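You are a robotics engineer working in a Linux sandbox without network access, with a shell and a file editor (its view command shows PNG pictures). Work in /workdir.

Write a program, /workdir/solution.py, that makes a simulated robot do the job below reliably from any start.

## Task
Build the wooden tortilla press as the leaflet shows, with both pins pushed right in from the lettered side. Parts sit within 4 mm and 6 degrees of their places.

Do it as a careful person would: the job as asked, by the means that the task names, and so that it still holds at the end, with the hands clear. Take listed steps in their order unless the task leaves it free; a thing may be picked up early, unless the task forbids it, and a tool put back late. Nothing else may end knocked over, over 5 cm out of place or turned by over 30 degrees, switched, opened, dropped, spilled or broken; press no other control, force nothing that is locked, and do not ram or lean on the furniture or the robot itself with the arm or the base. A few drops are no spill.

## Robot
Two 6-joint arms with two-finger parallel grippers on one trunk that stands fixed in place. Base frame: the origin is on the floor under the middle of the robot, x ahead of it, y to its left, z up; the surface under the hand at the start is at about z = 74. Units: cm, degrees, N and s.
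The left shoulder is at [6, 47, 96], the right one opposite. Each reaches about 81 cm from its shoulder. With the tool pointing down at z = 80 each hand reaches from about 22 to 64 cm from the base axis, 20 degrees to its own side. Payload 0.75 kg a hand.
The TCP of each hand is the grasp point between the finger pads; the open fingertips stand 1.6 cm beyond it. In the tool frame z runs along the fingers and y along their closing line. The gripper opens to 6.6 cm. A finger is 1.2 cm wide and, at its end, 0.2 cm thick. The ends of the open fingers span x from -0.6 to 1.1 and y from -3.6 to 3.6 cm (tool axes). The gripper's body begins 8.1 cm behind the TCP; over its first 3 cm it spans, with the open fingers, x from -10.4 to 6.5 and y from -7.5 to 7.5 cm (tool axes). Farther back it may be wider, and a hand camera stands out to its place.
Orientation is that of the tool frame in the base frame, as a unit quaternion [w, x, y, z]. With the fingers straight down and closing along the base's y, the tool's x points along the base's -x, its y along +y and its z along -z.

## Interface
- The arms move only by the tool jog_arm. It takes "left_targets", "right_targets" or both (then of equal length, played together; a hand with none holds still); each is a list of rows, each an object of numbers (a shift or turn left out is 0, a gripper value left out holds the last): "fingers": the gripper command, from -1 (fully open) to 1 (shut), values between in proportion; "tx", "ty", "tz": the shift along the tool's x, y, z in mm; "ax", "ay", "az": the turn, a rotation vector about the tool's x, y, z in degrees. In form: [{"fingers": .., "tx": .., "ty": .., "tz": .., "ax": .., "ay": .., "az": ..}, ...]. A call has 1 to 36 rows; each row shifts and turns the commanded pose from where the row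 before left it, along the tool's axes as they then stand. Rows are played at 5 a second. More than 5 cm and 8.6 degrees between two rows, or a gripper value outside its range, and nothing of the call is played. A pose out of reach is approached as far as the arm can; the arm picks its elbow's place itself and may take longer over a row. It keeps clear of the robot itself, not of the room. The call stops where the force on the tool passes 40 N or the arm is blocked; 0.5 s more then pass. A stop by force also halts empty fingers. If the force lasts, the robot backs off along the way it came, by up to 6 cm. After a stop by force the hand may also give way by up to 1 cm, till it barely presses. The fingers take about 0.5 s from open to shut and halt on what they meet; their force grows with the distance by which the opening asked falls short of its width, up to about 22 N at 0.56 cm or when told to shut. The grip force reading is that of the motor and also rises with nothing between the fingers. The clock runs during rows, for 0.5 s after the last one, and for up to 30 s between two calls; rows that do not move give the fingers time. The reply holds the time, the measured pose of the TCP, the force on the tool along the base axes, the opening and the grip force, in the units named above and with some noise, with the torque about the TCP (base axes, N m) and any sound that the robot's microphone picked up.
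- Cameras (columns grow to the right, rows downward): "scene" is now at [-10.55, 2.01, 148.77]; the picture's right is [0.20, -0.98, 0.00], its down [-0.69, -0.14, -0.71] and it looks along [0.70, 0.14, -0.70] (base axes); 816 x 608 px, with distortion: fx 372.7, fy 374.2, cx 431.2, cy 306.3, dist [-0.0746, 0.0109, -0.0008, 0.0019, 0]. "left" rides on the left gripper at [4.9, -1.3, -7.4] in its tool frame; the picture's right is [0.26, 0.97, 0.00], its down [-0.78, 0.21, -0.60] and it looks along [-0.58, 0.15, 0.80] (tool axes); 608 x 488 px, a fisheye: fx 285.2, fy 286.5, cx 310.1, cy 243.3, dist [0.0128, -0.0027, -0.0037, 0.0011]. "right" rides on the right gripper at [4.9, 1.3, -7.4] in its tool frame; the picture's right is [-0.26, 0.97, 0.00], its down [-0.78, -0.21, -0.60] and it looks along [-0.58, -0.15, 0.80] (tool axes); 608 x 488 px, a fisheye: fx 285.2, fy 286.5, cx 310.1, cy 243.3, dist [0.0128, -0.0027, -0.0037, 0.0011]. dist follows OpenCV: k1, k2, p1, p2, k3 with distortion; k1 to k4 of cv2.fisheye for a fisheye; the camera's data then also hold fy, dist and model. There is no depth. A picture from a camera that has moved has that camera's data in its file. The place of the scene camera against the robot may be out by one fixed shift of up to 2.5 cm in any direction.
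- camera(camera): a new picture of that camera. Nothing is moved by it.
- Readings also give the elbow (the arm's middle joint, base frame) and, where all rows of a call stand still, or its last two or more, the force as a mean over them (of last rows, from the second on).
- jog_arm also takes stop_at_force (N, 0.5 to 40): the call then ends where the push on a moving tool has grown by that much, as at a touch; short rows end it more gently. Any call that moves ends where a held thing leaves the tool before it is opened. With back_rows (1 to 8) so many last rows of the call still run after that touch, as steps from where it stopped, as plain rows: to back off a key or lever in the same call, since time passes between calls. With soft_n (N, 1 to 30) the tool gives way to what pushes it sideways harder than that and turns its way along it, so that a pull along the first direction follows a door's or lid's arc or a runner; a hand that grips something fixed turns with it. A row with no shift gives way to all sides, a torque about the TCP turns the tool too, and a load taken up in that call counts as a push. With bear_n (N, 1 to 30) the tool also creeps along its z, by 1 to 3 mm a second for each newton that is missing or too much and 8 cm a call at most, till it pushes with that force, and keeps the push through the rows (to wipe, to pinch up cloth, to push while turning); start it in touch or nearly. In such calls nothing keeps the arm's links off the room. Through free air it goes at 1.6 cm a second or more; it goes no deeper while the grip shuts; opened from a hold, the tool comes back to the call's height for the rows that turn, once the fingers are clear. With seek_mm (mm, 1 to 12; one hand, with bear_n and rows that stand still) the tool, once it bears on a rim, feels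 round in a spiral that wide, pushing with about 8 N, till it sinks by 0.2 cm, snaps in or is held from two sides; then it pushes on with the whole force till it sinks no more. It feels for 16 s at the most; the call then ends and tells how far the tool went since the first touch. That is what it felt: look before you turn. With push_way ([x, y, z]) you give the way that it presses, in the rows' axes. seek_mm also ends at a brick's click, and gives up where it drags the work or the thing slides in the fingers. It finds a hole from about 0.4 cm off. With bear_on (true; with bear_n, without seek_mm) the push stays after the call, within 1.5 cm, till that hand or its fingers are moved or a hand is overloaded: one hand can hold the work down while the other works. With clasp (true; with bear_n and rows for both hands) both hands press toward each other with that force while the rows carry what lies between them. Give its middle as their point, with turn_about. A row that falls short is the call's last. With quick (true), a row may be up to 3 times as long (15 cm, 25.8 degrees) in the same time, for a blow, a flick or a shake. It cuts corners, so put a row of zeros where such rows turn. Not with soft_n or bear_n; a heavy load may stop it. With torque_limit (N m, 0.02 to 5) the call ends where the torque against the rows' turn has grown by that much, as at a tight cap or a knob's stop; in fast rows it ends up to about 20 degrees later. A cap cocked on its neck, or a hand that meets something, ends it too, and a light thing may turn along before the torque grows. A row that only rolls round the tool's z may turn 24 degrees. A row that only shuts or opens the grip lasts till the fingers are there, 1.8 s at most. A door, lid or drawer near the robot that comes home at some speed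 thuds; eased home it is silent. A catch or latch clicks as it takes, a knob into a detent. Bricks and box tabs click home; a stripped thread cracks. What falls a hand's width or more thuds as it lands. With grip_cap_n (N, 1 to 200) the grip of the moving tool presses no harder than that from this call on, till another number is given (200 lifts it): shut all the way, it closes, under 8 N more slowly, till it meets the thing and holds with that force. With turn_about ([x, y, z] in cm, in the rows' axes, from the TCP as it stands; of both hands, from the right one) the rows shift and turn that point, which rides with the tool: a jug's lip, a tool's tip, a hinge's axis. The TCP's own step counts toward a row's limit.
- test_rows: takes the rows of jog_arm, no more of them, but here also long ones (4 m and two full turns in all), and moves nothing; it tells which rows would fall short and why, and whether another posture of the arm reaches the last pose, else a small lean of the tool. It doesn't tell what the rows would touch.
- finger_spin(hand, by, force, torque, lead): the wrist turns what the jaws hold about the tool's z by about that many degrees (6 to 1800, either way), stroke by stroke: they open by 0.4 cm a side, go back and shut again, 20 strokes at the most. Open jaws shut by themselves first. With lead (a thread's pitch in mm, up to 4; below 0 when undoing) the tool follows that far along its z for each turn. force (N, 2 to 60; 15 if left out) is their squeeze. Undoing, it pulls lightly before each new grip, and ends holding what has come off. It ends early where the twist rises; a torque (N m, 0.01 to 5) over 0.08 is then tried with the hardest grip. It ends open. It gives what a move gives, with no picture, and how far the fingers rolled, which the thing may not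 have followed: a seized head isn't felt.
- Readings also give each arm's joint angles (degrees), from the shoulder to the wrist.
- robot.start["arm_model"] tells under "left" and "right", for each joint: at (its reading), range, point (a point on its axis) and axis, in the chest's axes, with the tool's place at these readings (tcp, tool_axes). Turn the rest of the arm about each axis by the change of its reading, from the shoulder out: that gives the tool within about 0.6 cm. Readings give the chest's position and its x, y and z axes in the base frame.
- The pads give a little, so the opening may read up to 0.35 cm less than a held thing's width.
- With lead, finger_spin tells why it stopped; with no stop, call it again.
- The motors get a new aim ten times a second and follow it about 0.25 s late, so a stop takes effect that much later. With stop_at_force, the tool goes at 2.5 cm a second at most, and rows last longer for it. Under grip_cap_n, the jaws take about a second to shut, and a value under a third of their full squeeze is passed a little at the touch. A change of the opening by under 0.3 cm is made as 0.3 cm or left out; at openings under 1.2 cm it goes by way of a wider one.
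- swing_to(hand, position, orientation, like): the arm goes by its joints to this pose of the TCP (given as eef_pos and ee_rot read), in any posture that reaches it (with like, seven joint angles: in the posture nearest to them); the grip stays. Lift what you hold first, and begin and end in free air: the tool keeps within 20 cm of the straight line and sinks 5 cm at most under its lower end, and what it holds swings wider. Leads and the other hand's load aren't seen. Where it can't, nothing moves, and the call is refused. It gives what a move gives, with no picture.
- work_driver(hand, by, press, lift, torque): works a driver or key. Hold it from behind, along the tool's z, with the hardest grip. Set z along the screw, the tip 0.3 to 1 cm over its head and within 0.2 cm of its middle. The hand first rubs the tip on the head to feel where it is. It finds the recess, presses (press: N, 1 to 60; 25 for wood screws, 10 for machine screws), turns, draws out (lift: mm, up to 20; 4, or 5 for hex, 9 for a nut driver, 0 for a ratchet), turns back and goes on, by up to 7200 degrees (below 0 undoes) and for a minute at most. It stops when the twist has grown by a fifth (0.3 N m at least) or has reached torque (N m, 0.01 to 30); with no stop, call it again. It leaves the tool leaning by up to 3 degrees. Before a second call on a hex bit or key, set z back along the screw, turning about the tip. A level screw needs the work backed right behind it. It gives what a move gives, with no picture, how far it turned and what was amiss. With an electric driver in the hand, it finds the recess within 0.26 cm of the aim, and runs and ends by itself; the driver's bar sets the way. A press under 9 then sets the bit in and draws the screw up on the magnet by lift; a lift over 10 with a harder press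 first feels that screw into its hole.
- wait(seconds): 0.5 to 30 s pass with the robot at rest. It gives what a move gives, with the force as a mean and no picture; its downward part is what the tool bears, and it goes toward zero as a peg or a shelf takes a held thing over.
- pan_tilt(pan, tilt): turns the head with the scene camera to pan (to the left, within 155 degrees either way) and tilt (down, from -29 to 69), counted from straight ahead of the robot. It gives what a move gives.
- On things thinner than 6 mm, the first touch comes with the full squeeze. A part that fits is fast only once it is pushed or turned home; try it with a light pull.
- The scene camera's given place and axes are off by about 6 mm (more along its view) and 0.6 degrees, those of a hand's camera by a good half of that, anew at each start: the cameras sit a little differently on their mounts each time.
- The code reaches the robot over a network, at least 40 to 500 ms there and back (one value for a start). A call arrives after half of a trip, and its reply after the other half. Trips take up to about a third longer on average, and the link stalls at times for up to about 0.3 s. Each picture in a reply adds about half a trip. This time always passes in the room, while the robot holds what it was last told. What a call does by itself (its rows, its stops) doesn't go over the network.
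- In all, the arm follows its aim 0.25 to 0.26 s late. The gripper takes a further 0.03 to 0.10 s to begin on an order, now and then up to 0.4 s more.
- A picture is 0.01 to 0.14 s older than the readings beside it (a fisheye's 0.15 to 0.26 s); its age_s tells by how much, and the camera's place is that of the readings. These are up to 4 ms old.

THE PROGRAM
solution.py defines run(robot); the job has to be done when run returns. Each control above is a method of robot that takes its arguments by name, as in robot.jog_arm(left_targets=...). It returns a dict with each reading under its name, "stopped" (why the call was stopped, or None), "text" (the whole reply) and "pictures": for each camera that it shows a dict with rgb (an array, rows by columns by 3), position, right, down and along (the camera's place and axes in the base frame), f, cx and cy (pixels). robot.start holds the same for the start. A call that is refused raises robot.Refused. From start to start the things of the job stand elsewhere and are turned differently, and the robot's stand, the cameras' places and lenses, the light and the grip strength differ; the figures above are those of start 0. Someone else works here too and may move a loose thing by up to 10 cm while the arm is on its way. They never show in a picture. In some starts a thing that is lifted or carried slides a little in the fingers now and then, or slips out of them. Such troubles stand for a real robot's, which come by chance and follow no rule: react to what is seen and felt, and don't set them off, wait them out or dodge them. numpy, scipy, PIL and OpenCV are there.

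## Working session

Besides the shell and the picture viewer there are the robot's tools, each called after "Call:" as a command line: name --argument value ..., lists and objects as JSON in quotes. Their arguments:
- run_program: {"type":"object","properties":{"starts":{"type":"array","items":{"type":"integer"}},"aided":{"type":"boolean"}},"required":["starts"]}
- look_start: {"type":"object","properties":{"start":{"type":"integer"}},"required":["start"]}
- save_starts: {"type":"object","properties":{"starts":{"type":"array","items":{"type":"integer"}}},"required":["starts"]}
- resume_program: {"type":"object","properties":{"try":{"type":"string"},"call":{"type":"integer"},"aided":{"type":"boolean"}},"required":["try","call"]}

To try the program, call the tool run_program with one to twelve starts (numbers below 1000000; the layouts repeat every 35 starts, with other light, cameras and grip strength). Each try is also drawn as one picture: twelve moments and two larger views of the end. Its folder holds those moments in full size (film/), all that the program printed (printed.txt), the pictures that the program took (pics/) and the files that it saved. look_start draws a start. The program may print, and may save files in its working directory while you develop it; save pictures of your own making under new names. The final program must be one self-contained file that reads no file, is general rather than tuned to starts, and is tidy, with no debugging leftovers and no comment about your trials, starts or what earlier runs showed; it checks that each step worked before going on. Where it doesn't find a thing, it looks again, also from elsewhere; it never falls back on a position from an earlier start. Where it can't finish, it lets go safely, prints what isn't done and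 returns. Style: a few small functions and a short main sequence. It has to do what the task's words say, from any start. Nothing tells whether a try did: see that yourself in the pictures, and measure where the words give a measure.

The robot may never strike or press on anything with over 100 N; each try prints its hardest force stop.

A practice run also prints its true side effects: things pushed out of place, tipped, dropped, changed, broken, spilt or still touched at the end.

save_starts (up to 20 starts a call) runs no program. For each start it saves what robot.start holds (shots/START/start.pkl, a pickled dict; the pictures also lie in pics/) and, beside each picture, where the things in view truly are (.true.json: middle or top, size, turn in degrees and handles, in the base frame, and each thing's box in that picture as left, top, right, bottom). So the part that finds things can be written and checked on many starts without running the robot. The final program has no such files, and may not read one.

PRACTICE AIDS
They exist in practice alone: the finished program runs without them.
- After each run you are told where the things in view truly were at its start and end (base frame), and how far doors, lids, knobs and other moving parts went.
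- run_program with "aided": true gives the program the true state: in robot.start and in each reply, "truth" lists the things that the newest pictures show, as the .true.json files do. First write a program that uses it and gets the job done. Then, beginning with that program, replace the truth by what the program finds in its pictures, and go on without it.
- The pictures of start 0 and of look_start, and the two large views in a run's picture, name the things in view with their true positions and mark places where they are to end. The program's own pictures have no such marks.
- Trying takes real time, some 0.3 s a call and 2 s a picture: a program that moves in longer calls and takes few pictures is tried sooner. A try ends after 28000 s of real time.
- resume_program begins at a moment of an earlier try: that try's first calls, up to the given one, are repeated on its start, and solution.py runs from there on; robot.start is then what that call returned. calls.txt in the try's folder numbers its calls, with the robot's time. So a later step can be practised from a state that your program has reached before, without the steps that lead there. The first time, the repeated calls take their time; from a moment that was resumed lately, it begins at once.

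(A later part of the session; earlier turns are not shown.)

```bash
cd /workdir && cat src/e_survey.py src/f_plan.py
```

```text
# ---------------------------------------------------------------- the table as a whole

def pieces_of(things):
    return [piece for thing in things for piece in thing.pieces()]


def find_table(picture):
    """The nearest and the farthest corner of the table top."""
    xs, ys = np.arange(20, 110), np.arange(-80, 85)
    points = put(inv(picture.pose), grid(xs, ys, [TABLE]))
    grey = sample(picture.tones["grey"], picture.pixels(points)) > 0.45
    grey = cv2.morphologyEx(np.uint8(grey & picture.shows(points)).reshape(len(xs), -1), cv2.MORPH_OPEN, np.ones((4, 4)))
    patches = cv2.connectedComponentsWithStats(grey)[2][1:]
    y, x, width, depth, _ = patches[patches[:, 4].argmax()]
    return np.array([[xs[x], ys[y]], [xs[x] + depth, ys[y] + width]])


class World:
    RANK = {"base": 3, "plate": 2, "lever": 2, "tall post": 1, "short post": 1}

    def __init__(self, robot):
        self.robot, self.belief, self.seats = robot, Belief(), make_seats()
        self.arms = [Arm(self, "left"), Arm(self, "right")]
        self.things = [Thing(self.belief, kind) for kind in (
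            "base", "leaflet", "pin rest", "plate", "lever", *["tall post", "short post", "pin"] * 2)]
        self.base, self.site, self.table, self.lettered = self.things[0], None, None, 0.0
        self.head = self.belief.block([1.5, 1.5, 1.5, 0.5, 0.5, 0.5])

    def look(self, pan):
        """A view from the scene camera."""
        self.robot.pan_tilt(pan=pan, tilt=42)
        picture = Picture(dbg.truth(self.robot.camera(camera="scene"))["pictures"]["scene"])
        self.belief.loosen(self.head, [0.1, 0.1, 0.1, 0.05, 0.05, 0.05])
        if self.table is None:
            self.table = find_table(picture)
        return View(self, picture, lambda x: pose(x[..., self.head][..., :3]) @ picture.pose
                    @ pose(turn=x[..., self.head][..., 3:]))

    def known(self):
        return [t for t in self.things if not t.lost and not getattr(t.carrier, "lost", False)]

    def loose(self, kind=None):
        """The parts of a kind that lie on the table; without a kind, all that may be cleared away."""
        return [t for t in self.known() if t.carrier is None and (t.kind == kind if kind else t.kind in self.RANK)]

    def seated(self):
        return [seat.part for seat in self.seats if seat.part]

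    def fixed(self):
        return [t for t in self.known() if t.carrier is None and t.kind not in self.RANK]

    def obstacles(self, thing):
        """What must not be moved to make way for a thing."""
        return [t for t in self.known() if t is not thing and t.carrier is None
                and self.RANK.get(t.kind, 9) >= self.RANK.get(thing.kind, 0)]

    def work_room(self):
        return [put(self.site, box(*sides, 0, 3).reshape(-1, 3)) for sides in ((-12, 12, -8.5, 8.5), (-17, 17, -5, 5))]

    def relief(self, margin, *without):
        return Relief(pieces_of(t for t in self.known() if t not in without), margin)

    def reliefs(self, *without):
        return [self.relief(margin, *without) for margin in (0.25, 1.5)]


def candidates(view, thing, rest):
    """The spots at which a thing, lying in this way on the table or on the base, best matches its tone."""
    picture, shape, world, to_eye = view.picture, thing.shape, view.world, inv(view.eye())
    step, middle, found = {"pin": 0.5, "leaflet": 2}.get(thing.kind, 1), put(rest, [shape.middle])[0], []
    cells = grid(*(np.arange(*ends, step) for ends in world.table.T + [(2, 0), (4, -4)]), [0.0])
    cells[:, 2] = Relief(pieces_of(t for t in world.known() if t is world.base), 0).height(cells) + middle[2]
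    middles = put(to_eye, cells)
    ok = sample(cv2.blur(picture.tones[shape.tone], (5, 5)), picture.pixels(middles)) > 0.3
    ok[ok] = picture.shows(middles[ok], view.others(thing))
    for tile in np.unique(cells[ok] // 15, axis=0):
        here = ok & (cells // 15 == tile).all(1)
        band = 0.9 * step * picture.data["f"] / norm(middles[here][0])
        for yaw in range(-36, 37 if thing.kind == "leaflet" else 324, 12):
            poses = pose(cells[here], (0, 0, yaw)) @ pose(-middle) @ rest
            scores = picture.contrast(shape, to_eye @ poses, band=band)
            found.append((scores.max(), poses[scores.argmax()]))
    return [T for _, T in sorted(found, key=lambda f: -f[0])[:10]]


def match(view, thing, T, shape):
    """Draws a shape onto the picture from a thing's rough pose on the table: how well it then fits, and its pose."""
    to_eye, others, axes = inv(view.eye()), view.others(thing), np.kron(np.eye(2), T[:3, :3])
    prior = axes.T @ np.diag(np.square(lying(0.8, 8))) @ axes
    edges, error, _ = snap(view.picture, shape, to_eye @ T, prior, others, np.zeros(6), (2.5, 1.5, 1))
    T = T @ pose6(error)
    tone = view.picture.contrast(shape, (to_eye @ T)[None], others, 2)[0]
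    return (edges + tone) / 2, T


def mistaken(view, thing, T):
    """Whether a post of the other length fits better, with its foot or its top at the same spot of the picture."""
    if "post" not in thing.kind:
        return False
    rival = SHAPES["tall post" if thing.kind == "short post" else "short post"]
    top, rival_top = put(T, [(0, 0, thing.shape.top), (0, 0, rival.top)])
    ray = top - view.eye()[:3, 3]
    shift = top - rival_top + ray * (rival_top - top)[2] / ray[2]
    best = max(match(view, thing, U, rival)[0] for U in (T, pose(shift) @ T))
    dbg.log("      rival", thing.kind, best, "own", match(view, thing, T, thing.shape)[0])  #D
    return best > max(match(view, thing, T, thing.shape)[0] + 0.06, 0.6)


def find(view, thing, enough):
    """Searches the whole table for a thing; the base keeps its lettered side."""
    found = [(score - 0.05 * min(i, 1), T) for i, rest in enumerate(RESTS[thing.kind])
             for score, T in (match(view, thing, T, thing.shape) for T in candidates(view, thing, rest))]
    dbg.found(view, thing, found)  #D
    for score, T in sorted(found, key=lambda f: -f[0]):
        if score > enough * (0.6 if thing.kind == "leaflet" else 1) and not mistaken(view, thing, T):
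            turned = thing.kind == "base" and thing.anchor is not None and T[:3, 0] @ thing.pose()[:3, 0] < 0
            thing.settle(T @ about("z", 180 * turned), lying(5, 10))
            thing.lost = not view.measure(thing, enough=0.3, wide=False)
            return


def lettering(view):
    """How much more the base's -y side looks lettered than its +y side: the label is paler than the wood."""
    T, evidence = inv(view.eye()) @ view.world.base.pose(), 0
    for side in -1, 1:
        spots = grid(np.arange(-11, 11.1, 0.5), [8.52 * side], [0.8, 1.2, 1.6, 2.0])
        points = put(T, spots)
        shown = view.picture.shows(points, view.others(view.world.base))
        cream = sample(view.picture.cream, view.picture.pixels(points))
        label, ends = cream[shown & (abs(spots[:, 0]) < 6)], cream[shown & (abs(spots[:, 0]) > 7)]
        if len(label) > 30 and len(ends) > 20 and unit(-points.mean(0)) @ T[:3, 1] * side > 0.25:
            paler = np.percentile(label, 60) - np.percentile(ends, 60)
            dbg.log("  label", side, paler, unit(-points.mean(0)) @ T[:3, 1] * side)  #D
            evidence -= side * np.clip(paler - 0.36, -0.3, 0.3)
    return evidence


# ---------------------------------------------------------------- choosing hands, grasps and places

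def grasps(centres, yaws, leans=range(-50, 51, 5)):
    """Tool poses on a thing that put the pads at a centre: every centre with every yaw and lean."""
    centre, yaw, lean = grid(range(len(centres)), yaws, leans).T
    return pose(np.array(centres)[centre]) @ about("z", yaw) @ about("y", lean) @ DOWN @ pose((-0.4, 0, 0))


LIFTS = {
    "short post": grasps([(0, 0, 6.2)], [0, 90]),
    "tall post": grasps([(0, 0, 9.0)], [0, 90]),
    "plate": grasps([(-0.7, 0, 4.3)], [0, 180]),
    "lever": grasps([(1.9, 0, 2.0)], [0, 180]),
    "pin": grasps([(-1.4, 0, 0.7)], [0, 180]),
}
RAISES = {kind: np.vstack([about("z", side) @ grasps([(0.8, 0, SHAPES[kind].top - 1.5)], [yaw], [lean * sign])
                           for lean in (50, 40, 60, 75, 90, 105, 120) for side in (0, 90)
                           for yaw, sign in ((0, 1), (180, -1))]) for kind in ("short post", "tall post")}
POKES = {"short post": (0, 0, 2.3), "tall post": (0, 0, 2.3), "plate": (4, 0, 3.7), "lever": (-4.5, 0, 1.3),
         "pin": (-1, 0, 0)}
DRAGS = {
    "base": grasps([(x, 0, 3.2) for x in (-10.6, 10.6)], [0, 180], range(-30, 31, 15)),
    "plate": grasps([(x, 0, 4.3) for x in (-7, -1, 4)], [0, 180], range(-40, 41, 20)),
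    "lever": grasps([(x, 0, 2.0) for x in (-4, 3, 10)], [0, 180], range(-40, 41, 20)),
}
ALIKE = {"short post": about("z", [0, 180]), "tall post": about("z", [0, 180]), "plate": about("z", [0]),
         "lever": about("z", [0]), "pin": about("x", range(-45, 46, 15))}


def width_in(grasp, kind):
    """How wide a thing is between the fingers."""
    if kind.endswith("post"):
        return 2.2 if abs(grasp[1, 1]) > 0.7 else 3.2
    return 2.2 if kind == "pin" else 3.9


def effort(arm, tools, mass=0.0, reliefs=(), opening=OPEN):
    """The cost of having the tool at these poses; infinite where it can't be done."""
    slant = 1 + tools[..., 2, 2]
    cost = strain(arm.joints(tools), mass) + 3 * slant ** 2 + 0.5 * slant
    for relief, penalty in zip(reliefs, (np.inf, 0.5)):
        ok = np.isfinite(cost)
        cost[ok] += np.where(relief.gap(tools[ok], hand_points(opening)) < 0.1, penalty, 0)
    return cost


class Seat:
    """A place in the press: the part's pose in the base's frame, the way out, and where it must meet an opening."""

    def __init__(self, name, kind, side, at, out, gates, meets, before):
        self.name, self.kind, self.side, self.at, self.gates = name, kind, side, at, gates
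        self.meets, self.part, self.tries = [before[i] for i in meets], None, 0
        self.out, self.outside = np.array(out, float), pose(np.multiply(out, gates[0] + 1))
        self.tools = at @ ALIKE[kind][:, None] @ LIFTS[kind]
        stand = on_table(50, 0, 0)
        relief = Relief([put(stand @ s.at, piece) for s in before for piece in SHAPES[s.kind].pieces], 0.25)
        clear = relief.gap(stand @ self.tools, hand_points(width_in(LIFTS[kind][0], kind) + 1)) > 0.1
        if "post" in kind:
            clear &= abs((put(self.tools, [(4.9, 0, -7.4)])[..., 0, :] - at[:3, 3]) @ self.out) > 3
        behind = {"plate": (1, 0, 0), "lever": (-1, 0, 0)}.get(kind, out)
        self.cost = np.where(clear, 1 - unit(np.cross(self.tools[..., :3, 1], (0, 0, -1))) @ behind, np.inf)

    def place_cost(self, arm, site, some=np.s_[:, :], reliefs=()):
        """The cost of each way of putting the part in, with the base at the site."""
        return self.cost[some] + sum(effort(arm, site @ shift @ self.tools[some], MASS[self.kind], reliefs)
                                     for shift in (np.eye(4), self.outside))

    def offset(self, point):
        """How far a point of the part is from its place, in the base's axes."""
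        return (put(inv(self.part.carrier.pose()) @ self.part.pose(), [point]) - put(self.at, [point]))[0]

    def fault(self):
        """How far the part is from its place, as a share of the 0.4 cm and 6 degrees that are allowed."""
        T, shift = inv(self.part.carrier.pose()) @ self.part.pose(), self.offset(self.part.shape.middle)
        if self.kind == "pin":
            shift[1] = min(shift[1], 0)
        axes = abs((T[:3, :3] * self.at[:3, :3]).sum(0))[:1 if self.kind == "pin" else 3]
        return max(norm(shift) / 0.4, np.degrees(np.arccos(min(*axes, 1))) / 6)

    def run_in(self):
        """The room that the part needs on its way in, in the base's frame."""
        corners = put(self.at, SHAPES[self.kind].corners)
        return np.vstack([corners, put(self.outside, corners)])


def make_seats():
    """The leaflet's steps; the pins come from the lettered side, which is the base's -y."""
    posts = [(f"{kind} {n}", kind, -end, pose((9.8 * end, y, 1.2)), (end, 0, 0), [3.8], [])
             for kind, end in (("short post", -1), ("tall post", 1)) for n, y in ((1, 3.15), (2, -3.15))]
    pins = [(f"pin {n}", "pin", -1, pose((x, -4.25, z), (0, 0, 90)), (0, -1, 0), [9, 6.8, 2.7], meets)
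            for n, x, z, meets in ((1, -9.8, 6.5, [1, 4, 0]), (2, 9.8, 9.3, [3, 6, 2]))]
    plate = "plate", "plate", 1, pose((0, 0, 2.8)), (0, 0, 1), [8.5, 5.7, 3.5], [0, 1, 2, 3]
    lever = "lever", "lever", -1, pose((-1.55, 0, 8.0)), (0, 0, 1), [3.3], [2, 3]
    seats = []
    for step in *posts, plate, pins[0], lever, pins[1]:
        seats.append(Seat(*step, seats))
    return seats


def pick_cost(world, arm, thing, poses, holds):
    """The cost of lifting a thing at these poses, for each of its alike poses and each hold."""
    tools = poses[..., None, None, :, :] @ ALIKE[thing.kind][:, None] @ holds
    opening, reliefs = width_in(LIFTS[thing.kind][-1], thing.kind) + 2, world.reliefs(thing)
    return sum(effort(arm, shift @ tools, MASS[thing.kind], reliefs, opening) for shift in pose([(0, 0, 0), (0, 0, 4)]))


def choose(world, thing, seat):
    """The cheapest way to bring a thing to a seat: cost, arm, grasp, and its pose in the seat."""
    ways, fixed = [], [Relief(pieces_of(world.fixed()), margin) for margin in (0.25, 1.5)]
    for arm in world.arms:
        pick = pick_cost(world, arm, thing, thing.pose(), LIFTS[thing.kind])
        place = seat.place_cost(arm, world.base.pose(), reliefs=fixed)
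        hold = (pick.min(0) + place.min(0)).argmin()
        grasp = ALIKE[thing.kind][pick[:, hold].argmin()] @ LIFTS[thing.kind][hold]
        goal = seat.tools[place[:, hold].argmin(), hold] @ inv(grasp)
        ways.append((pick[:, hold].min() + place[:, hold].min(), arm, grasp, goal))
    return min(ways, key=lambda way: way[0])


def readiness(world, thing, poses):
    """For each pose of a part, the cost of bringing it from there to its seat."""
    seat = next(s for s in world.seats if s.kind == thing.kind and s.part is None)
    costs = []
    for arm in world.arms:
        place = seat.place_cost(arm, world.site).min(0)
        best = np.argsort(place)[:6]
        if np.isfinite(place[best[0]]):
            costs.append((pick_cost(world, arm, thing, poses, LIFTS[thing.kind][best]).min(1) + place[best]).min(1))
    return np.min(costs + [np.full(len(poses), np.inf)], 0)


def site_cost(world, poses):
    """For each pose of the base, the cost of the steps that remain."""
    cost, fixed = np.zeros(len(poses)), Relief(pieces_of(world.fixed()), 1.5)
    for seat in sorted((s for s in world.seats if s.part is None), key=lambda s: s.kind != "plate"):
        arm, ok = world.arms[seat.side < 0], np.isfinite(cost)
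        usable = np.isfinite(seat.cost) & (seat.cost < 1.5) & (np.arange(seat.cost.shape[1]) % 21 % 2 == 0)
        ways = seat.place_cost(arm, poses[ok, None], usable)
        for pin in world.loose("pin")[:seat.kind == "pin"]:
            ways += pick_cost(world, arm, pin, pin.pose(), LIFTS["pin"]).min(0)[np.nonzero(usable)[1]].clip(0, 5)
        tools = poses[ok] @ seat.outside @ seat.tools[usable][ways.argmin(1)]
        blocked = np.minimum(fixed.gap(poses[ok], seat.run_in()), fixed.gap(tools, hand_points(4))) < 0
        cost[ok] += np.where(blocked, np.inf, ways.min(1, initial=np.inf)) * (0.5 if "post" in seat.kind else 1)
    return cost


def footprint(thing):
    """Points a little above the table that cover what the thing stands on."""
    low, high = thing.shape.corners.min(0), thing.shape.corners.max(0)
    return grid(*(np.linspace(a, b, int((b - a) / 2.5) + 2) for a, b in zip(low[:2], high[:2])), [0.5])


def spots_round(thing):
    """A grid of shifts and turns of a thing on the table, with its present pose in the middle."""
    T, shifts = thing.pose(), np.arange(-28, 29, 2)
    steps = grid(shifts, shifts, np.arange(-195, 196, 15))
    return on_table(*(steps + (T[0, 3], T[1, 3], heading(T))).T).reshape(29, 29, 27, 4, 4)


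def covers(poses, points, pieces, margin):
    return Relief(pieces, margin).gap(poses, points) < 0


def stands_safely(world, thing, poses):
    """Whether a thing's middle part is well inside the table's edges."""
    points = put(poses, 0.4 * footprint(thing))[..., :2]
    return ((points > world.table[0] + 2.5) & (points < world.table[1] - 2.5)).all((-1, -2))


def rest_cost(world, thing, poses, keep_out):
    """The cost of leaving a thing at each of these poses."""
    points, hard = footprint(thing), pieces_of(world.obstacles(thing))
    ok = stands_safely(world, thing, poses) & ~covers(poses, points, hard, 1) & ~covers(poses, points, keep_out, 2)
    cost = np.full(ok.shape, np.inf)
    cost[ok] = site_cost(world, poses[ok]) if thing is world.base else readiness(world, thing, poses[ok]).clip(0, 9)
    cost[ok] += 0.5 * covers(poses[ok], points, hard, 3)
    return cost + (0 if thing is world.base else covers(poses, points, world.work_room(), 3))


STEP_COST = 0.03 * norm(grid(*[[-1, 0, 1]] * 3) * (1, 1, 1.5), axis=1).reshape(3, 3, 3)


def spread(total, cost):
    """The least costs of reaching each node of a grid, from initial costs and the cost of passing a node."""
    for _ in range(80):
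        before, total = total, np.minimum(total, grey_erosion(total, structure=-STEP_COST, mode="nearest") + cost)
        if (total == before).all():
            break
    return total


def trace_back(total, node):
    route, padded = [node], np.pad(total, 1, constant_values=np.inf)
    while total[node] > 0:
        near = padded[tuple(slice(i, i + 3) for i in node)] + np.where(STEP_COST > 0, STEP_COST, np.inf)
        node = tuple(np.add(node, np.unravel_index(near.argmin(), near.shape)) - 1)
        route.append(node)
    return route[::-1]


def passing_cost(world, thing, spots):
    """The cost of sliding a thing through each pose; lighter parts can be cleared away first."""
    points, hard = footprint(thing), world.obstacles(thing)
    cost = np.where(stands_safely(world, thing, spots), 0.0, 3)
    cost += 4 * covers(spots, points, pieces_of(hard), 0.25) + 0.5 * covers(spots, points, pieces_of(hard), 1.5)
    for other in world.loose():
        if other is not thing and other not in hard:
            cost += (0.05 if "post" in other.kind else 0.25) * covers(spots, points, other.pieces(), 1.5)
    return cost


def plan_drag(world, thing, keep_out):
    """The next drag toward the best spot for a thing: arm, grasp and route. None if it lies well as it is."""
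    spots, here = spots_round(thing), (14, 14, 13)
    rest, passing = rest_cost(world, thing, spots, keep_out), passing_cost(world, thing, spots)
    onward = np.minimum(rest, 0.7 + spread(rest, passing))
    if not np.isfinite(onward[here]):
        raise Trouble(f"there is no good place for the {thing.kind}")
    dbg.log("plan", thing.kind, "here", rest[here], "best", rest.min(), "onward", onward[here])  #D
    if rest[here] < onward[here] + 0.3:
        return None
    start, reliefs = np.full(rest.shape, np.inf), world.reliefs(thing)
    start[here], best = 0, (np.inf, None, None, None)
    for arm in world.arms:
        first = effort(arm, thing.pose() @ DRAGS[thing.kind], 0, reliefs, 5.5)
        for i in np.argsort(first)[:min(6, np.isfinite(first).sum())]:
            holding = effort(arm, spots @ DRAGS[thing.kind][i], 0, [world.relief(0.5, *world.loose())], 4)
            total = spread(start, passing + 0.03 * holding)
            total_on = np.where(onward < onward[here] - 0.15, total + onward + 0.3 * first[i], np.inf)
            if total_on.min() < best[0]:
                end = np.unravel_index(total_on.argmin(), total.shape)
                best = total_on.min(), arm, DRAGS[thing.kind][i], np.array([spots[n] for n in trace_back(total, end)])
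    if thing is world.base:
        world.site = spots[np.unravel_index((rest + spread(start, passing)).argmin(), rest.shape)]
    return best[1:]


def ways_to_lift(world, thing):
    """The handiest grasps on a small part, each with its cost and arm; a held part stays as it is held."""
    if thing.carrier:
        return [(0, thing.carrier, inv(thing.pose()) @ thing.carrier.pose())]
    holds, ways = (RAISES if thing.fallen() else LIFTS)[thing.kind], []
    every = (ALIKE[thing.kind][:, None] @ holds).reshape(-1, 4, 4)
    for arm in world.arms:
        costs = pick_cost(world, arm, thing, thing.pose(), holds).ravel()
        ways += [(costs[i], arm, every[i]) for i in np.argsort(costs)[:14] if np.isfinite(costs[i])]
    return ways


def lying_cost(world, post, poses):
    """For each pose of a fallen post, the cost of standing it up from there later on."""
    picks = np.min([pick_cost(world, arm, post, poses, RAISES[post.kind][:4]) for arm in world.arms], (0, 2, 3))
    free = world.relief(3, post).gap(poses, grid([0], [0], np.linspace(0, post.shape.top, 5))) > 0
    return np.where(free & stands_safely(world, post, poses @ pose(post.shape.middle)), 13 + picks, np.inf)


def plan_hop(world, thing, keep_out=()):
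    """The best way to lift a small part to another spot: cost, arm, grasp and that spot."""
    places = spots_round(thing)[::2, ::2, 1:-2:2].reshape(-1, 4, 4)
    spots = places @ RESTS[thing.kind][thing.kind == "pin"]
    rest = rest_cost(world, thing, spots, [*keep_out, *pieces_of(t for t in world.loose() if t is not thing)])
    if thing.fallen() and not thing.carrier:
        turned = places @ inv(flat(thing.pose())) @ thing.pose()
        spots, rest = np.vstack([spots, turned]), np.r_[rest, lying_cost(world, thing, turned)]
    rest += 0.01 * norm(spots[:, :3, 3] - thing.pose()[:3, 3], axis=1)
    best, reliefs = (np.inf, None, None, None), world.reliefs(thing)
    for pick, arm, grasp in ways_to_lift(world, thing):
        cost = rest + 0.5 * pick + effort(arm, spots @ grasp, 0, reliefs, 4.5)
        if cost.min() < best[0]:
            best = cost.min(), arm, grasp, spots[cost.argmin()]
    return best


def vantage(arm, points, azimuth, busy=()):
    """A tool pose from which the camera sees these points, clear of the other hand at its busy poses."""
    turn, height, distance, aside = grid(np.arange(0, 360, 15), [20, 35, 50], [21, 26, 32], [20, 32]).T
    eyes = pose(points.mean(0)) @ about("z", turn + 180) @ about("y", height) @ pose(np.outer(distance, (-1, 0, 0)))
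    tools = eyes @ about("y", aside - 90) @ DOWN @ pose(-arm.mount[:3, 3])
    joints, other = arm.joints(tools), arm.other()
    cost = strain(joints) + 1 - np.cos(np.radians(turn - azimuth)) + 0.05 * distance + 0.01 * abs(height - 35)
    cost[arm.world.relief(2).gap(tools, hand_points(OPEN)) < 2] = np.inf
    solids = [(t.shape, t.pose()) for t in arm.world.known()] + [s for T in busy for s in other.solids(T)]
    taken, best = other.outside(other.joints(np.array([other.pose(), *busy]))), np.flatnonzero(np.isfinite(cost))
    for i in best:
        hidden = [shape.hides((inv(T) @ eyes[i])[:3, 3], put(inv(T), points)) for shape, T in solids]
        gap = clearance(arm.outside(joints[i]), taken)
        cost[i] += 4 * np.any(hidden, 0).mean() + (np.inf if gap < 3.5 else 0.1 * max(8 - gap, 0))
    for i in best[np.argsort(cost[best])]:
        if np.isfinite(cost[i]) and arm.route(tools[i])[1] > 3:
            return tools[i]
    return None


def fingertips(points, ways, leans, rolls=(0,), spins=(0,)):
    """Tool poses that put the ends of the shut fingers at these points, leaning along the ways and rolled about them."""
    lean, roll, spin = grid(leans, rolls, spins).T
    slants = about("x", roll) @ about("y", -lean) @ about("z", spin) @ DOWN @ pose((-0.4, 0, -1.58))
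    return ((pose(points) @ about("z", bearing(ways)))[..., None, :, :] @ slants).reshape(-1, 4, 4)


def cheapest_shove(world, thing, strokes):
    """Of each arm's first and last tool poses for shoving a thing: the best arm, first and last."""
    best, reliefs = (np.inf,), world.reliefs(thing)
    for arm, (first, last) in zip(world.arms, strokes):
        cost = effort(arm, first, 0, reliefs, 0) + effort(arm, last, 0, reliefs, 0)
        if cost.min() < best[0]:
            best = cost.min(), arm, first[cost.argmin()], last[cost.argmin()]
    if not best[1:]:
        raise Trouble(f"the fingers can't get at the {thing.kind}")
    return best[1:]


def plan_rake(world, thing):
    """How to hook shut fingers over the far edge of a bar that is out of reach, and pull it nearer."""
    top, ends = (5.2, (-9, 4)) if thing.kind == "plate" else (2.4, (-11, 11))
    points = put(thing.pose(), grid(np.linspace(*ends, 12), [0], [top - 1.1]))
    across, strokes = thing.pose()[:3, 1], []
    for arm in world.arms:
        outward = unit((points - (6, 47 * arm.side, 0)) * (1, 1, 0))
        tips = points + 3.2 * np.sign(outward @ across)[:, None] * across
        strokes.append([fingertips(tips - pull * outward, outward, np.r_[25:50:5] - pull) for pull in (0, 7)])
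    return cheapest_shove(world, thing, strokes)


def plan_poke(world, seat):
    """How to push a part home with shut fingers: a post or pin against its stop, a bar back into line."""
    point, base = np.array(POKES[seat.kind]), world.base.pose()
    offset, way, beyond = seat.offset(point), -seat.out, 0.5
    if seat.kind in DRAGS:
        axis = abs(seat.offset(seat.part.shape.middle)[:2]).argmax()
        way, beyond = -np.sign(offset[axis]) * np.eye(3)[axis], 0.05
    depth = 0.05 * seat.part.shape.inside(point - np.outer(np.arange(0, 20, 0.05), way @ seat.at[:3, :3])).sum()
    face = put(seat.at, [point])[0] - (depth + 0.4) * way
    ends = face + offset - 0.8 * way, face + offset + (beyond - offset @ way) * way
    leans = [12, 20, 30, 40]["post" in seat.kind:]
    stroke = [base @ fingertips(end, way, leans, [-25, 0, 25], [0, 180]) for end in ends]
    return cheapest_shove(world, seat.part, [stroke] * 2)
```

```bash
cd /workdir && cat src/g_job.py
```

```text
# ---------------------------------------------------------------- looking

def check(view, thing, enough=0.7):
    """Measures a thing on the table, searching wider if need be; it counts as lost if it isn't near its place."""
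    world, doubts = view.world, [lying(0.1, 0.4), lying(1, 4), lying(1, 40)][:2 + ("post" in thing.kind)]
    thing.lost = not view.measure(thing, *doubts, enough=enough) or mistaken(view, thing, thing.pose())
    if thing is world.base and not thing.lost:
        world.lettered = np.clip(world.lettered + lettering(view), -1.5, 1.5)


def see(view, thing, enough=0.7):
    if thing.carrier:
        return see_press([view])
    check(view, thing, enough)
    if thing.lost:
        raise Trouble(f"the {thing.kind} is not where it was")


def see_held(view, arm):
    """Measures the load in the hand; False if it should show well but doesn't."""
    doubts = (0.04, 0.02, 0.04, 0.2, 0.5, 0.2), (0.5, 0.1, 0.5, 2, 8, 2)
    in_view = view.edges_seen(arm.load).mean() > 0.4
    return view.measure(arm.load, *doubts[:1 + in_view], enough=0.62) or not in_view


def see_press(views):
    """Measures the base and the parts in it, beginning with what shows best."""
    base, doubts = views[0].world.base, (lying(0.07, 0.3), lying(1, 4), lying(3, 12))
    sights = [(view.edges_seen(t).sum(), view, t) for view in views for t in (base, *view.world.seated())]
    sights.sort(key=lambda sight: -sight[0])
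    for edges, view, thing in sights:
        if edges > 35 and view.measure(thing, *doubts[:3 if edges > 80 else 1], enough=0.65, moved=base):
            doubts = ()
    if doubts and sights[0][0] > 80:
        base.lost = True
        raise Trouble("the base is not where it was")


def play(part):
    """How much a part may shift and tilt in its seat when it is touched."""
    tilt = 0.7 if "post" in part.kind else 0.1
    return np.array([0.07, 0.07, 0.02, tilt, tilt, 0.6])


def go_and_see(arm, points, azimuth, busy=()):
    """Takes the camera to where it sees these points, if there is such a place."""
    T = vantage(arm, points, azimuth, busy)
    dbg.log("vantage", arm.name, T if T is None else six(T @ DOWN))  #D
    if T is not None:
        arm.grip(OPEN)
        arm.travel(T)
    return T is not None


def views_round(world, points, azimuths):
    """Views of some points on the base, from each hand in turn."""
    for arm in world.arms:
        arm.other().park()
        for azimuth in azimuths:
            if go_and_see(arm, put(world.base.pose(), points), azimuth * arm.side):
                yield arm.look()


def views_of_table(world):
    """Views from the head, then from the hands."""
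    yield world.look(0)
    for arm, azimuth in itertools.product(world.arms, (180, 90)):
        for y in 10, 35:
            if go_and_see(arm, grid([32, 52], arm.side * (y + np.array([-10, 10])), [TABLE + 9]), arm.side * azimuth):
                yield arm.look()
        arm.park()
    yield from map(world.look, (25, -25))


def take_stock(view, enough):
    """Checks the things on the table that are in view, and searches for those that are lost."""
    world = view.world
    for thing in world.known():
        if thing.carrier is None and thing.kind != "leaflet" and view.edges_seen(thing).mean() > 0.45:
            check(view, thing, 0.65)
    for thing in world.things:
        if thing.lost:
            for other in world.known():
                view.picture.blank(other.shape, inv(view.eye()) @ other.pose())
            find(view, thing, enough)


def survey(world):
    """Makes sure where all things are."""
    for enough in 0.74, 0.6:
        for view in views_of_table(world):
            take_stock(view, enough)
            if not any(thing.lost for thing in world.things):
                return
    raise Trouble("can't find: " + ", ".join(thing.kind for thing in world.things if thing.lost))


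def get_bearings(world):
    """Each hand looks at the base from three sides, which tells the errors of its arm and the lettered side."""
    for view in views_round(world, grid([-11, 0, 11], [-8.7, 8.7], [1.5, 3]), (180, 130, 70)):
        see(view, world.base)
        for thing in world.known():
            if thing.kind not in ("base", "leaflet") and view.edges_seen(thing).mean() > 0.7:
                check(view, thing)
    world.site = world.base.pose()


def inspect(world):
    """Measures anew how all the parts sit in the press."""
    for part in world.seated():
        part.loosen(2 * play(part))
    for view in views_round(world, grid([-12, 12], [-6.7, 4.5], [4, 9]), (170, 100)):
        see_press([view])
    dbg.inspected(world)  #D


# ---------------------------------------------------------------- handling

def take_hold(arm, thing, grasp):
    width, planned = width_in(grasp, thing.kind), thing.pose()
    arm.other().park()
    arm.grip(OPEN)
    arm.travel(raised(planned @ grasp, 6))
    see(arm.look(), thing)
    change = six(inv(planned) @ thing.pose())
    if norm(change[:3]) > 1.5 or norm(change[3:]) > 12:
        raise Trouble(f"the {thing.kind} lies otherwise than it seemed")
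    arm.slide(raised(thing.pose() @ grasp, 3.5))
    see(arm.look(), thing, 0.62)
    arm.grip(width + (1.4 if thing.kind == "base" else 2))
    arm.reach(raised(thing.pose() @ grasp, 3.2), 0.2)
    arm.reach(thing.pose() @ grasp, 0.15, tries=3)
    arm.grip(0)
    dbg.log("gripped", thing.kind, arm.opening, width)  #D
    if not width - 0.5 < arm.opening < width + 0.3:
        raise Trouble(f"the fingers missed the {thing.kind}")


def pick(arm, thing, grasp):
    take_hold(arm, thing, grasp)
    arm.origin = thing.pose()
    thing.settle(thing.pose(), (0.2, 0.15, 0.2, 1, 2, 1.5), arm, (0, 0, 0))
    arm.bear(thing)
    arm.slide(raised(arm.pose(), 3.5), speed=1.2)
    if not see_held(arm.look(), arm):
        raise Trouble(f"the {thing.kind} is not in the hand as it should be")


def release(arm):
    arm.grip(min(arm.opening + 1.2, OPEN))
    arm.slide(raised(arm.pose(), 4.5), speed=1.2)


def let_go(arm, T, doubt, carrier=None):
    """Stops bearing and pushing, opens and withdraws; the thing is expected to stay at T."""
    arm.load.settle(T, doubt, carrier)
    arm.bear(None)
    arm.slide(arm.pose(), free=False)
    release(arm)


def carry_to(arm, T):
    """The tool pose that puts the held thing at T."""
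    return T @ inv(arm.load.pose()) @ arm.pose()


def set_down(arm, spot):
    thing = arm.load
    arm.travel(carry_to(arm, raised(spot, 2.5)))
    see_held(arm.look(), arm)
    arm.reach(carry_to(arm, raised(spot, 1)), 0.2)
    arm.slide(carry_to(arm, raised(spot, -0.2)), speed=0.4, free=False)
    let_go(arm, spot, lying(0.3, 2))
    check(arm.look(), thing)


def hop(world, thing, keep_out=(), limit=np.inf):
    """Lifts a small part to a better spot, if there is one that costs less than the limit."""
    cost, arm, grasp, spot = plan_hop(world, thing, keep_out)
    if cost < limit:
        dbg.log("hop", thing.kind, arm.name, cost, limit, thing.pose()[:2, 3], spot[:2, 3], six(grasp @ DOWN))  #D
        pick(arm, thing, grasp)
        set_down(arm, spot)
    elif limit == np.inf:
        raise Trouble(f"the {thing.kind} can't be moved to a better place")
    return cost < limit


def drag(arm, thing, grasp, route):
    """Slides a thing along a route, a stretch at a time, while it follows the hand."""
    take_hold(arm, thing, grasp)
    steps = six(inv(route[:-1]) @ route[1:])
    route = np.vstack([route[1:-1] @ pose6((steps[1:] - steps[:-1]) / 4), route[-1:]])
    for start in range(0, len(route), 4):
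        arm.slide(*raised(route[start:start + 4] @ grasp, 0.15), free=False)
        thing.settle(flat(arm.pose() @ inv(grasp)), lying(0.4, 4), pivot=(*arm.pose()[:2, 3], TABLE))
        see(arm.look(), thing, 0.6)
        slip = six(inv(thing.pose() @ grasp) @ arm.pose())
        dbg.log("  slip", slip)  #D
        if norm(slip[:3]) > 1.5 or norm(slip[3:]) > 12:
            break
    arm.slide(thing.pose() @ grasp, free=False)
    release(arm)
    thing.settle(flat(thing.pose()), lying(0.5, 2))
    see(arm.look(), thing)


def shove(thing, arm, first, last):
    """Pushes a thing with shut fingers, from the first tool pose to the last; gives the length of the stroke."""
    reference = thing.carrier or thing
    before = reference.pose()
    arm.other().park()
    arm.grip(OPEN)
    arm.travel(raised(first, 5))
    see(arm.look(), thing)
    arm.grip(0)
    first, last = reference.pose() @ inv(before) @ np.array([first, last])
    arm.reach(raised(first, 2), 0.2)
    arm.reach(first, 0.15, tries=2, free=False)
    arm.slide(last, speed=0.5, free=False)
    stroke = (last - first)[:3, 3]
    back = pose(-0.8 * unit(stroke)) @ arm.pose()
    arm.slide(back, raised(back, 5), free=False)
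    arm.grip(OPEN)
    return stroke


def make_room(world, room, *without):
    """Moves one of the lighter parts that stand in these clouds of points; False if none does."""
    for thing in sorted(world.loose(), key=lambda t: world.RANK[t.kind]):
        top = TABLE + thing.shape.top + 1.5
        low = [points[points[:, 2] < top] for points in room if points[:, 2].min() < top]
        movable = thing not in without and thing not in world.obstacles(without[0])
        if movable and covers(thing.pose(), footprint(thing), low, 1.25):
            return (relocate if thing.kind in DRAGS else hop)(world, thing, low)
    return False


def relocate(world, thing, keep_out=()):
    """Makes one move toward the spot that suits a big part best; False if it lies well as it is."""
    plan = plan_drag(world, thing, keep_out)
    if plan is None:
        return False
    arm, grasp, route = plan
    if arm is None:
        dbg.log("rake", thing.kind)  #D
        arm, first, last = plan_rake(world, thing)
        stroke = shove(thing, arm, first, last)
        thing.settle(pose(0.4 * stroke) @ thing.pose(), lying(2, 15))
        see(arm.look(), thing)
    elif not make_room(world, [*put(route, thing.shape.corners), *put(route @ grasp, hand_points(5))], thing):
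        dbg.log("drag", thing.kind, arm.name, six(grasp @ DOWN), *[np.r_[T[:2, 3], heading(T)] for T in route[[0, -1]]], len(route))  #D
        drag(arm, thing, grasp, route)
    return True


def withdraw(world):
    """Puts back what a hand still holds and parks both hands, the idle one first."""
    for arm in sorted(world.arms, key=lambda a: (a.load is not None, a.time)):
        if arm.holds():
            spot = plan_hop(world, arm.load)[3] if "post" in arm.load.kind else None
            set_down(arm, arm.origin if spot is None else spot)
        if arm.load:
            arm.load.settle(arm.load.pose(), lying(1, 5))
            arm.load.lost = True
            arm.bear(None)
        if arm.shut:
            release(arm)
        arm.park()


# ---------------------------------------------------------------- putting a part in

class Insertion:
    """A held part on its way into its seat. Distances count from home along the way out."""
    NOSES = {"plate": [HOLES["plate"], (8, 0, 0)], "lever": [HOLES["lever"]], "pin": [(9, 0, 0)]}
    NUDGES = np.array([(0, 0, 0), (0.2, 0, 0), (-0.2, 0, 0), (0, 0, 0.2), (0, 0, -0.2), (0.35, 0, 0), (-0.35, 0, 0)])

    def __init__(self, arm, seat, goal, grasp):
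        self.arm, self.seat, self.goal, self.base = arm, seat, goal, arm.world.base
        self.planned = self.home = goal @ grasp
        self.noses, self.nudge = np.array(self.NOSES.get(seat.kind, [(0, 0, 0.8)])), np.zeros(3)
        self.lift, self.watched = 0.1 * ("post" in seat.kind), False

    def target(self, distance):
        """Where the part should be at this distance, in line with the holes that it meets as they stand."""
        offset = sum(seat.offset(HOLES[seat.kind]) for seat in self.seat.meets[:2]) * np.array([0.5, 0.5, 0])
        return self.base.pose() @ pose(distance * self.seat.out + offset + (0, 0, self.lift)) @ self.goal

    def miss(self):
        """How far the part still is from home, and how far its nose is beside its way."""
        off = (put(self.arm.load.pose(), self.noses) - put(self.target(0), self.noses)) @ self.base.pose()[:3, :3]
        return (off @ self.seat.out).max(), norm(np.cross(off[0], self.seat.out))

    def needed(self):
        """The tool's pose on the base that puts the part home, as the part is held now."""
        return inv(self.base.pose()) @ carry_to(self.arm, self.target(0))

    def shift(self, distance, aside=0.0):
        return pose(distance * self.seat.out + self.nudge + (0, aside, 0))

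    def call_watcher(self):
        """Brings the other hand's camera to where it sees the part meet the posts."""
        arm, gate = self.arm, self.seat.gates[0]
        busy = [carry_to(arm, self.target(distance)) for distance in (0, gate / 2, gate + 3)]
        posts = [seat.part for seat in self.seat.meets if "post" in seat.kind]
        tops = [put(post.pose(), grid([-1.7, 1.7], [-1.2, 1.2], [post.shape.top - 1])) for post in posts]
        noses = put(self.target(gate), self.noses[0] + grid(*[[-2.1, 2.1]] * 3))
        azimuth = heading(self.base.pose()) + (-50 if arm.side > 0 else 210)
        self.watched = go_and_see(arm.other(), np.vstack([*tops, noses]), azimuth, [*busy, raised(busy[0], 4.5)])

    def views(self):
        return [arm.look() for arm in (self.arm, self.arm.other())[:1 + self.watched]]

    def look(self):
        views = self.views()
        if not see_held(views[0], self.arm):
            raise Trouble(f"the {self.seat.kind} is not in the hand as it should be")
        see_press(views)
        for view in views[1:]:
            view.measure(self.arm.load, enough=0.62)
        dbg.state(self)  #D

    def line_up(self, distance, free):
        """Brings the part in line with its way; from then on the hand keeps to that line."""
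        for attempt in range(5):
            ahead, beside = self.miss()
            if norm(six(inv(self.planned) @ self.needed())[3:]) > 15:
                raise Trouble(f"the {self.seat.kind} has turned in the fingers")
            if beside < 0.07 + 0.02 * attempt and distance - 0.2 < ahead < distance + 0.6:
                break
            nose = put(inv(self.arm.pose()) @ self.arm.load.pose(), self.noses)[0]
            T = carry_to(self.arm, self.target(np.clip(ahead, distance, distance + 0.2)))
            self.arm.reach(T, 0.09, nose, 4, free)
            self.look()
        self.home = self.needed()

    def move(self, *shifts):
        """Takes the hand through these shifts from home, and tells how far out the part then is."""
        self.arm.slide(*(self.base.pose() @ shift @ self.home for shift in shifts), speed=0.5, free=False)
        for seat in self.seat.meets:
            seat.part.loosen(play(seat.part))
        self.look()
        return self.miss()[0]

    def push(self, distance):
        """Moves the part on to this distance in short steps; where it catches, backs off and gives False."""
        ahead = self.miss()[0]
        steps = np.linspace(ahead, distance, int(abs(ahead - distance) / 1.7) + 2)
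        if all(self.move(self.shift(a), self.shift(b)) < b + 0.45 for a, b in zip(steps, steps[1:])):
            return True
        dbg.log("  CAUGHT", self.seat.name, distance)  #D
        self.move(self.shift(self.miss()[0] + 0.7))
        self.home = pose((self.needed() - self.home)[:3, 3] * abs(self.seat.out)) @ self.home
        return False

    def edge_in(self, gate, side):
        """Leads one edge of the canted part into a narrow gap, presses it to that side and straightens it."""
        edge = pose(put(self.goal, self.noses)[0] - 1.5 * self.seat.out + (0, 1.8 * side, 0))
        cant = edge @ pose(turn=13 * np.cross(self.seat.out, (0, side, 0))) @ inv(edge)
        steps = [self.shift(gate + d, side * aside) @ cant for d, aside in ((0.4, -0.3), (-0.45, -0.3), (-0.45, 0.2))]
        dbg.log("  edge in", side)  #D
        self.move(*steps, self.shift(gate - 0.55, 0.2 * side))

    def pass_gate(self, gate):
        """Moves the part into an opening, in another way each time that it catches."""
        first, narrow = gate == self.seat.gates[0], self.seat.kind != "pin" and gate < 5
        for attempt, nudge in enumerate(self.NUDGES):
            self.nudge = np.array([0, 0, self.lift * (attempt > 2)]) if narrow else nudge
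            if first or self.seat.kind == "plate":
                self.line_up(gate + 0.4, first)
            if narrow and attempt % 3:
                self.edge_in(gate, (-1) ** attempt)
            if self.push(gate - 1):
                return
        raise Trouble(f"{self.seat.name} does not go in")

    def push_home(self):
        """Goes the rest of the way; a post ends at the outer wall of its slot, which leaves most room between."""
        self.nudge = np.zeros(3)
        if not (self.push(0.8) or self.push(0.8)):
            raise Trouble(f"{self.seat.name} sticks")
        for beyond in 0.1, 0.25, 0.4, 0.6:
            if self.move(self.shift(-beyond)) < 0.12:
                break
        if self.lift:
            self.move(raised(self.shift(-beyond, 0.05 * self.seat.at[1, 3]), -0.07))

    def leave(self):
        """Lets go of the part in its seat, and sees how it sits."""
        seat, part, self.lift = self.seat, self.arm.load, 0
        T, seat.part = self.target(0 if seat.kind in DRAGS else max(self.miss()[0], 0)), part
        let_go(self.arm, T, 2 * play(part), self.base)
        for other in seat.meets:
            other.part.loosen(play(other.part))
        see_press(self.views())
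        dbg.seated(self.arm.world, seat, self.goal)  #D

    def run(self):
        """Goes through all openings; if that fails, backs out, or leaves a part that is far enough in."""
        arm, seat = self.arm, self.seat
        arm.travel(carry_to(arm, self.target(seat.gates[0] + 1.6)))
        if seat.meets:
            self.call_watcher()
        self.look()
        try:
            for gate in seat.gates:
                self.pass_gate(gate)
            self.push_home()
        except Trouble as trouble:
            ahead, held = self.miss()[0], arm.holds()
            if ahead > (0.8 if held and seat.kind in DRAGS else seat.gates[-1] - 0.3):
                if held:
                    arm.slide(self.base.pose() @ self.shift(seat.gates[0] + 1.5) @ self.home, speed=0.7, free=False)
                raise
            print(trouble)
            dbg.log("TROUBLE", trouble)  #D
        self.leave()


def assemble(world, seat):
    """Makes one move toward filling a seat: brings its part within reach, clears the way, or puts the part in."""
    base = world.base.pose()
    room = [put(base, seat.run_in())]
    thing = min(world.loose(seat.kind),
                key=lambda t: choose(world, t, seat)[0] - 2 * covers(t.pose(), footprint(t), room, 1.25))
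    cost, arm, grasp, goal = choose(world, thing, seat)
    if relocate(world, thing) if thing.kind in DRAGS else cost > 1.5 and hop(world, thing, room, cost - 0.7):
        return
    if not np.isfinite(cost):
        raise Trouble(f"{seat.name} is out of reach")
    room.append(np.vstack([put(base @ shift @ goal @ grasp, hand_points(5)) for shift in (np.eye(4), seat.outside)]))
    if not make_room(world, room, world.base, thing):
        dbg.log("choose", seat.name, cost, arm.name, thing.pose()[:3, 3], six(grasp @ DOWN), six(goal))  #D
        pick(arm, thing, grasp)
        Insertion(arm, seat, goal, grasp).run()
        if len(world.seated()) == len(world.seats):
            withdraw(world)
            inspect(world)


def poke(world, seat):
    """Pushes a part that isn't quite in its place, and looks at the result."""
    seat.tries += 1
    dbg.log("poke", seat.name, seat.offset(seat.part.shape.middle))  #D
    shove(seat.part, *plan_poke(world, seat))
    seat.part.loosen([*seat.offset(seat.part.shape.middle), 0, 0, 1.5])
    inspect(world)


def place_base(world):
    """Makes one move toward the best site for the empty base; False once it is there with its lettered side known."""
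    if world.lettered < 0:
        world.base.anchor, world.lettered = world.base.anchor @ about("z", 180), -world.lettered
    if relocate(world, world.base):
        return True
    if world.lettered < 0.45:
        world.site = None
        raise Trouble("can't tell the lettered side")
    return False


def next_step(world):
    """Does what comes next; False if nothing is left to do."""
    survey(world)
    fallen = [thing for thing in world.loose() if thing.fallen()]
    seat = next((s for s in world.seats if s.part is None or s.fault() > 0.6 and s.tries < 3), None)
    if world.site is None:
        get_bearings(world)
    elif fallen:
        hop(world, fallen[0])
    elif seat and (world.seated() or not place_base(world)):
        world.site = world.base.pose()
        (poke if seat.part else assemble)(world, seat)
    return seat is not None


def run(robot):
    dbg.start(robot)  #D
    world = dbg.restore(robot) or World(robot)  #D
    #F world = World(robot)
    troubles = []
    for steps_left in range(80, -1, -1):
        try:
            withdraw(world)
            dbg.checkpoint(world)  #D
            hopeless = steps_left < 3 or len(troubles) > 15 or any(troubles.count(t) > 4 for t in troubles)
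            if hopeless or not next_step(world):
                break
        except (Trouble, robot.Refused) as trouble:
            print(trouble)
            dbg.log("TROUBLE", trouble)  #D
            troubles.append(str(trouble))
    left = [seat.name for seat in world.seats if seat.part is None or seat.fault() > 1]
    print("Not done: " + ", ".join(left) if left else "The press is built.")
    dbg.finish(world)  #D
```

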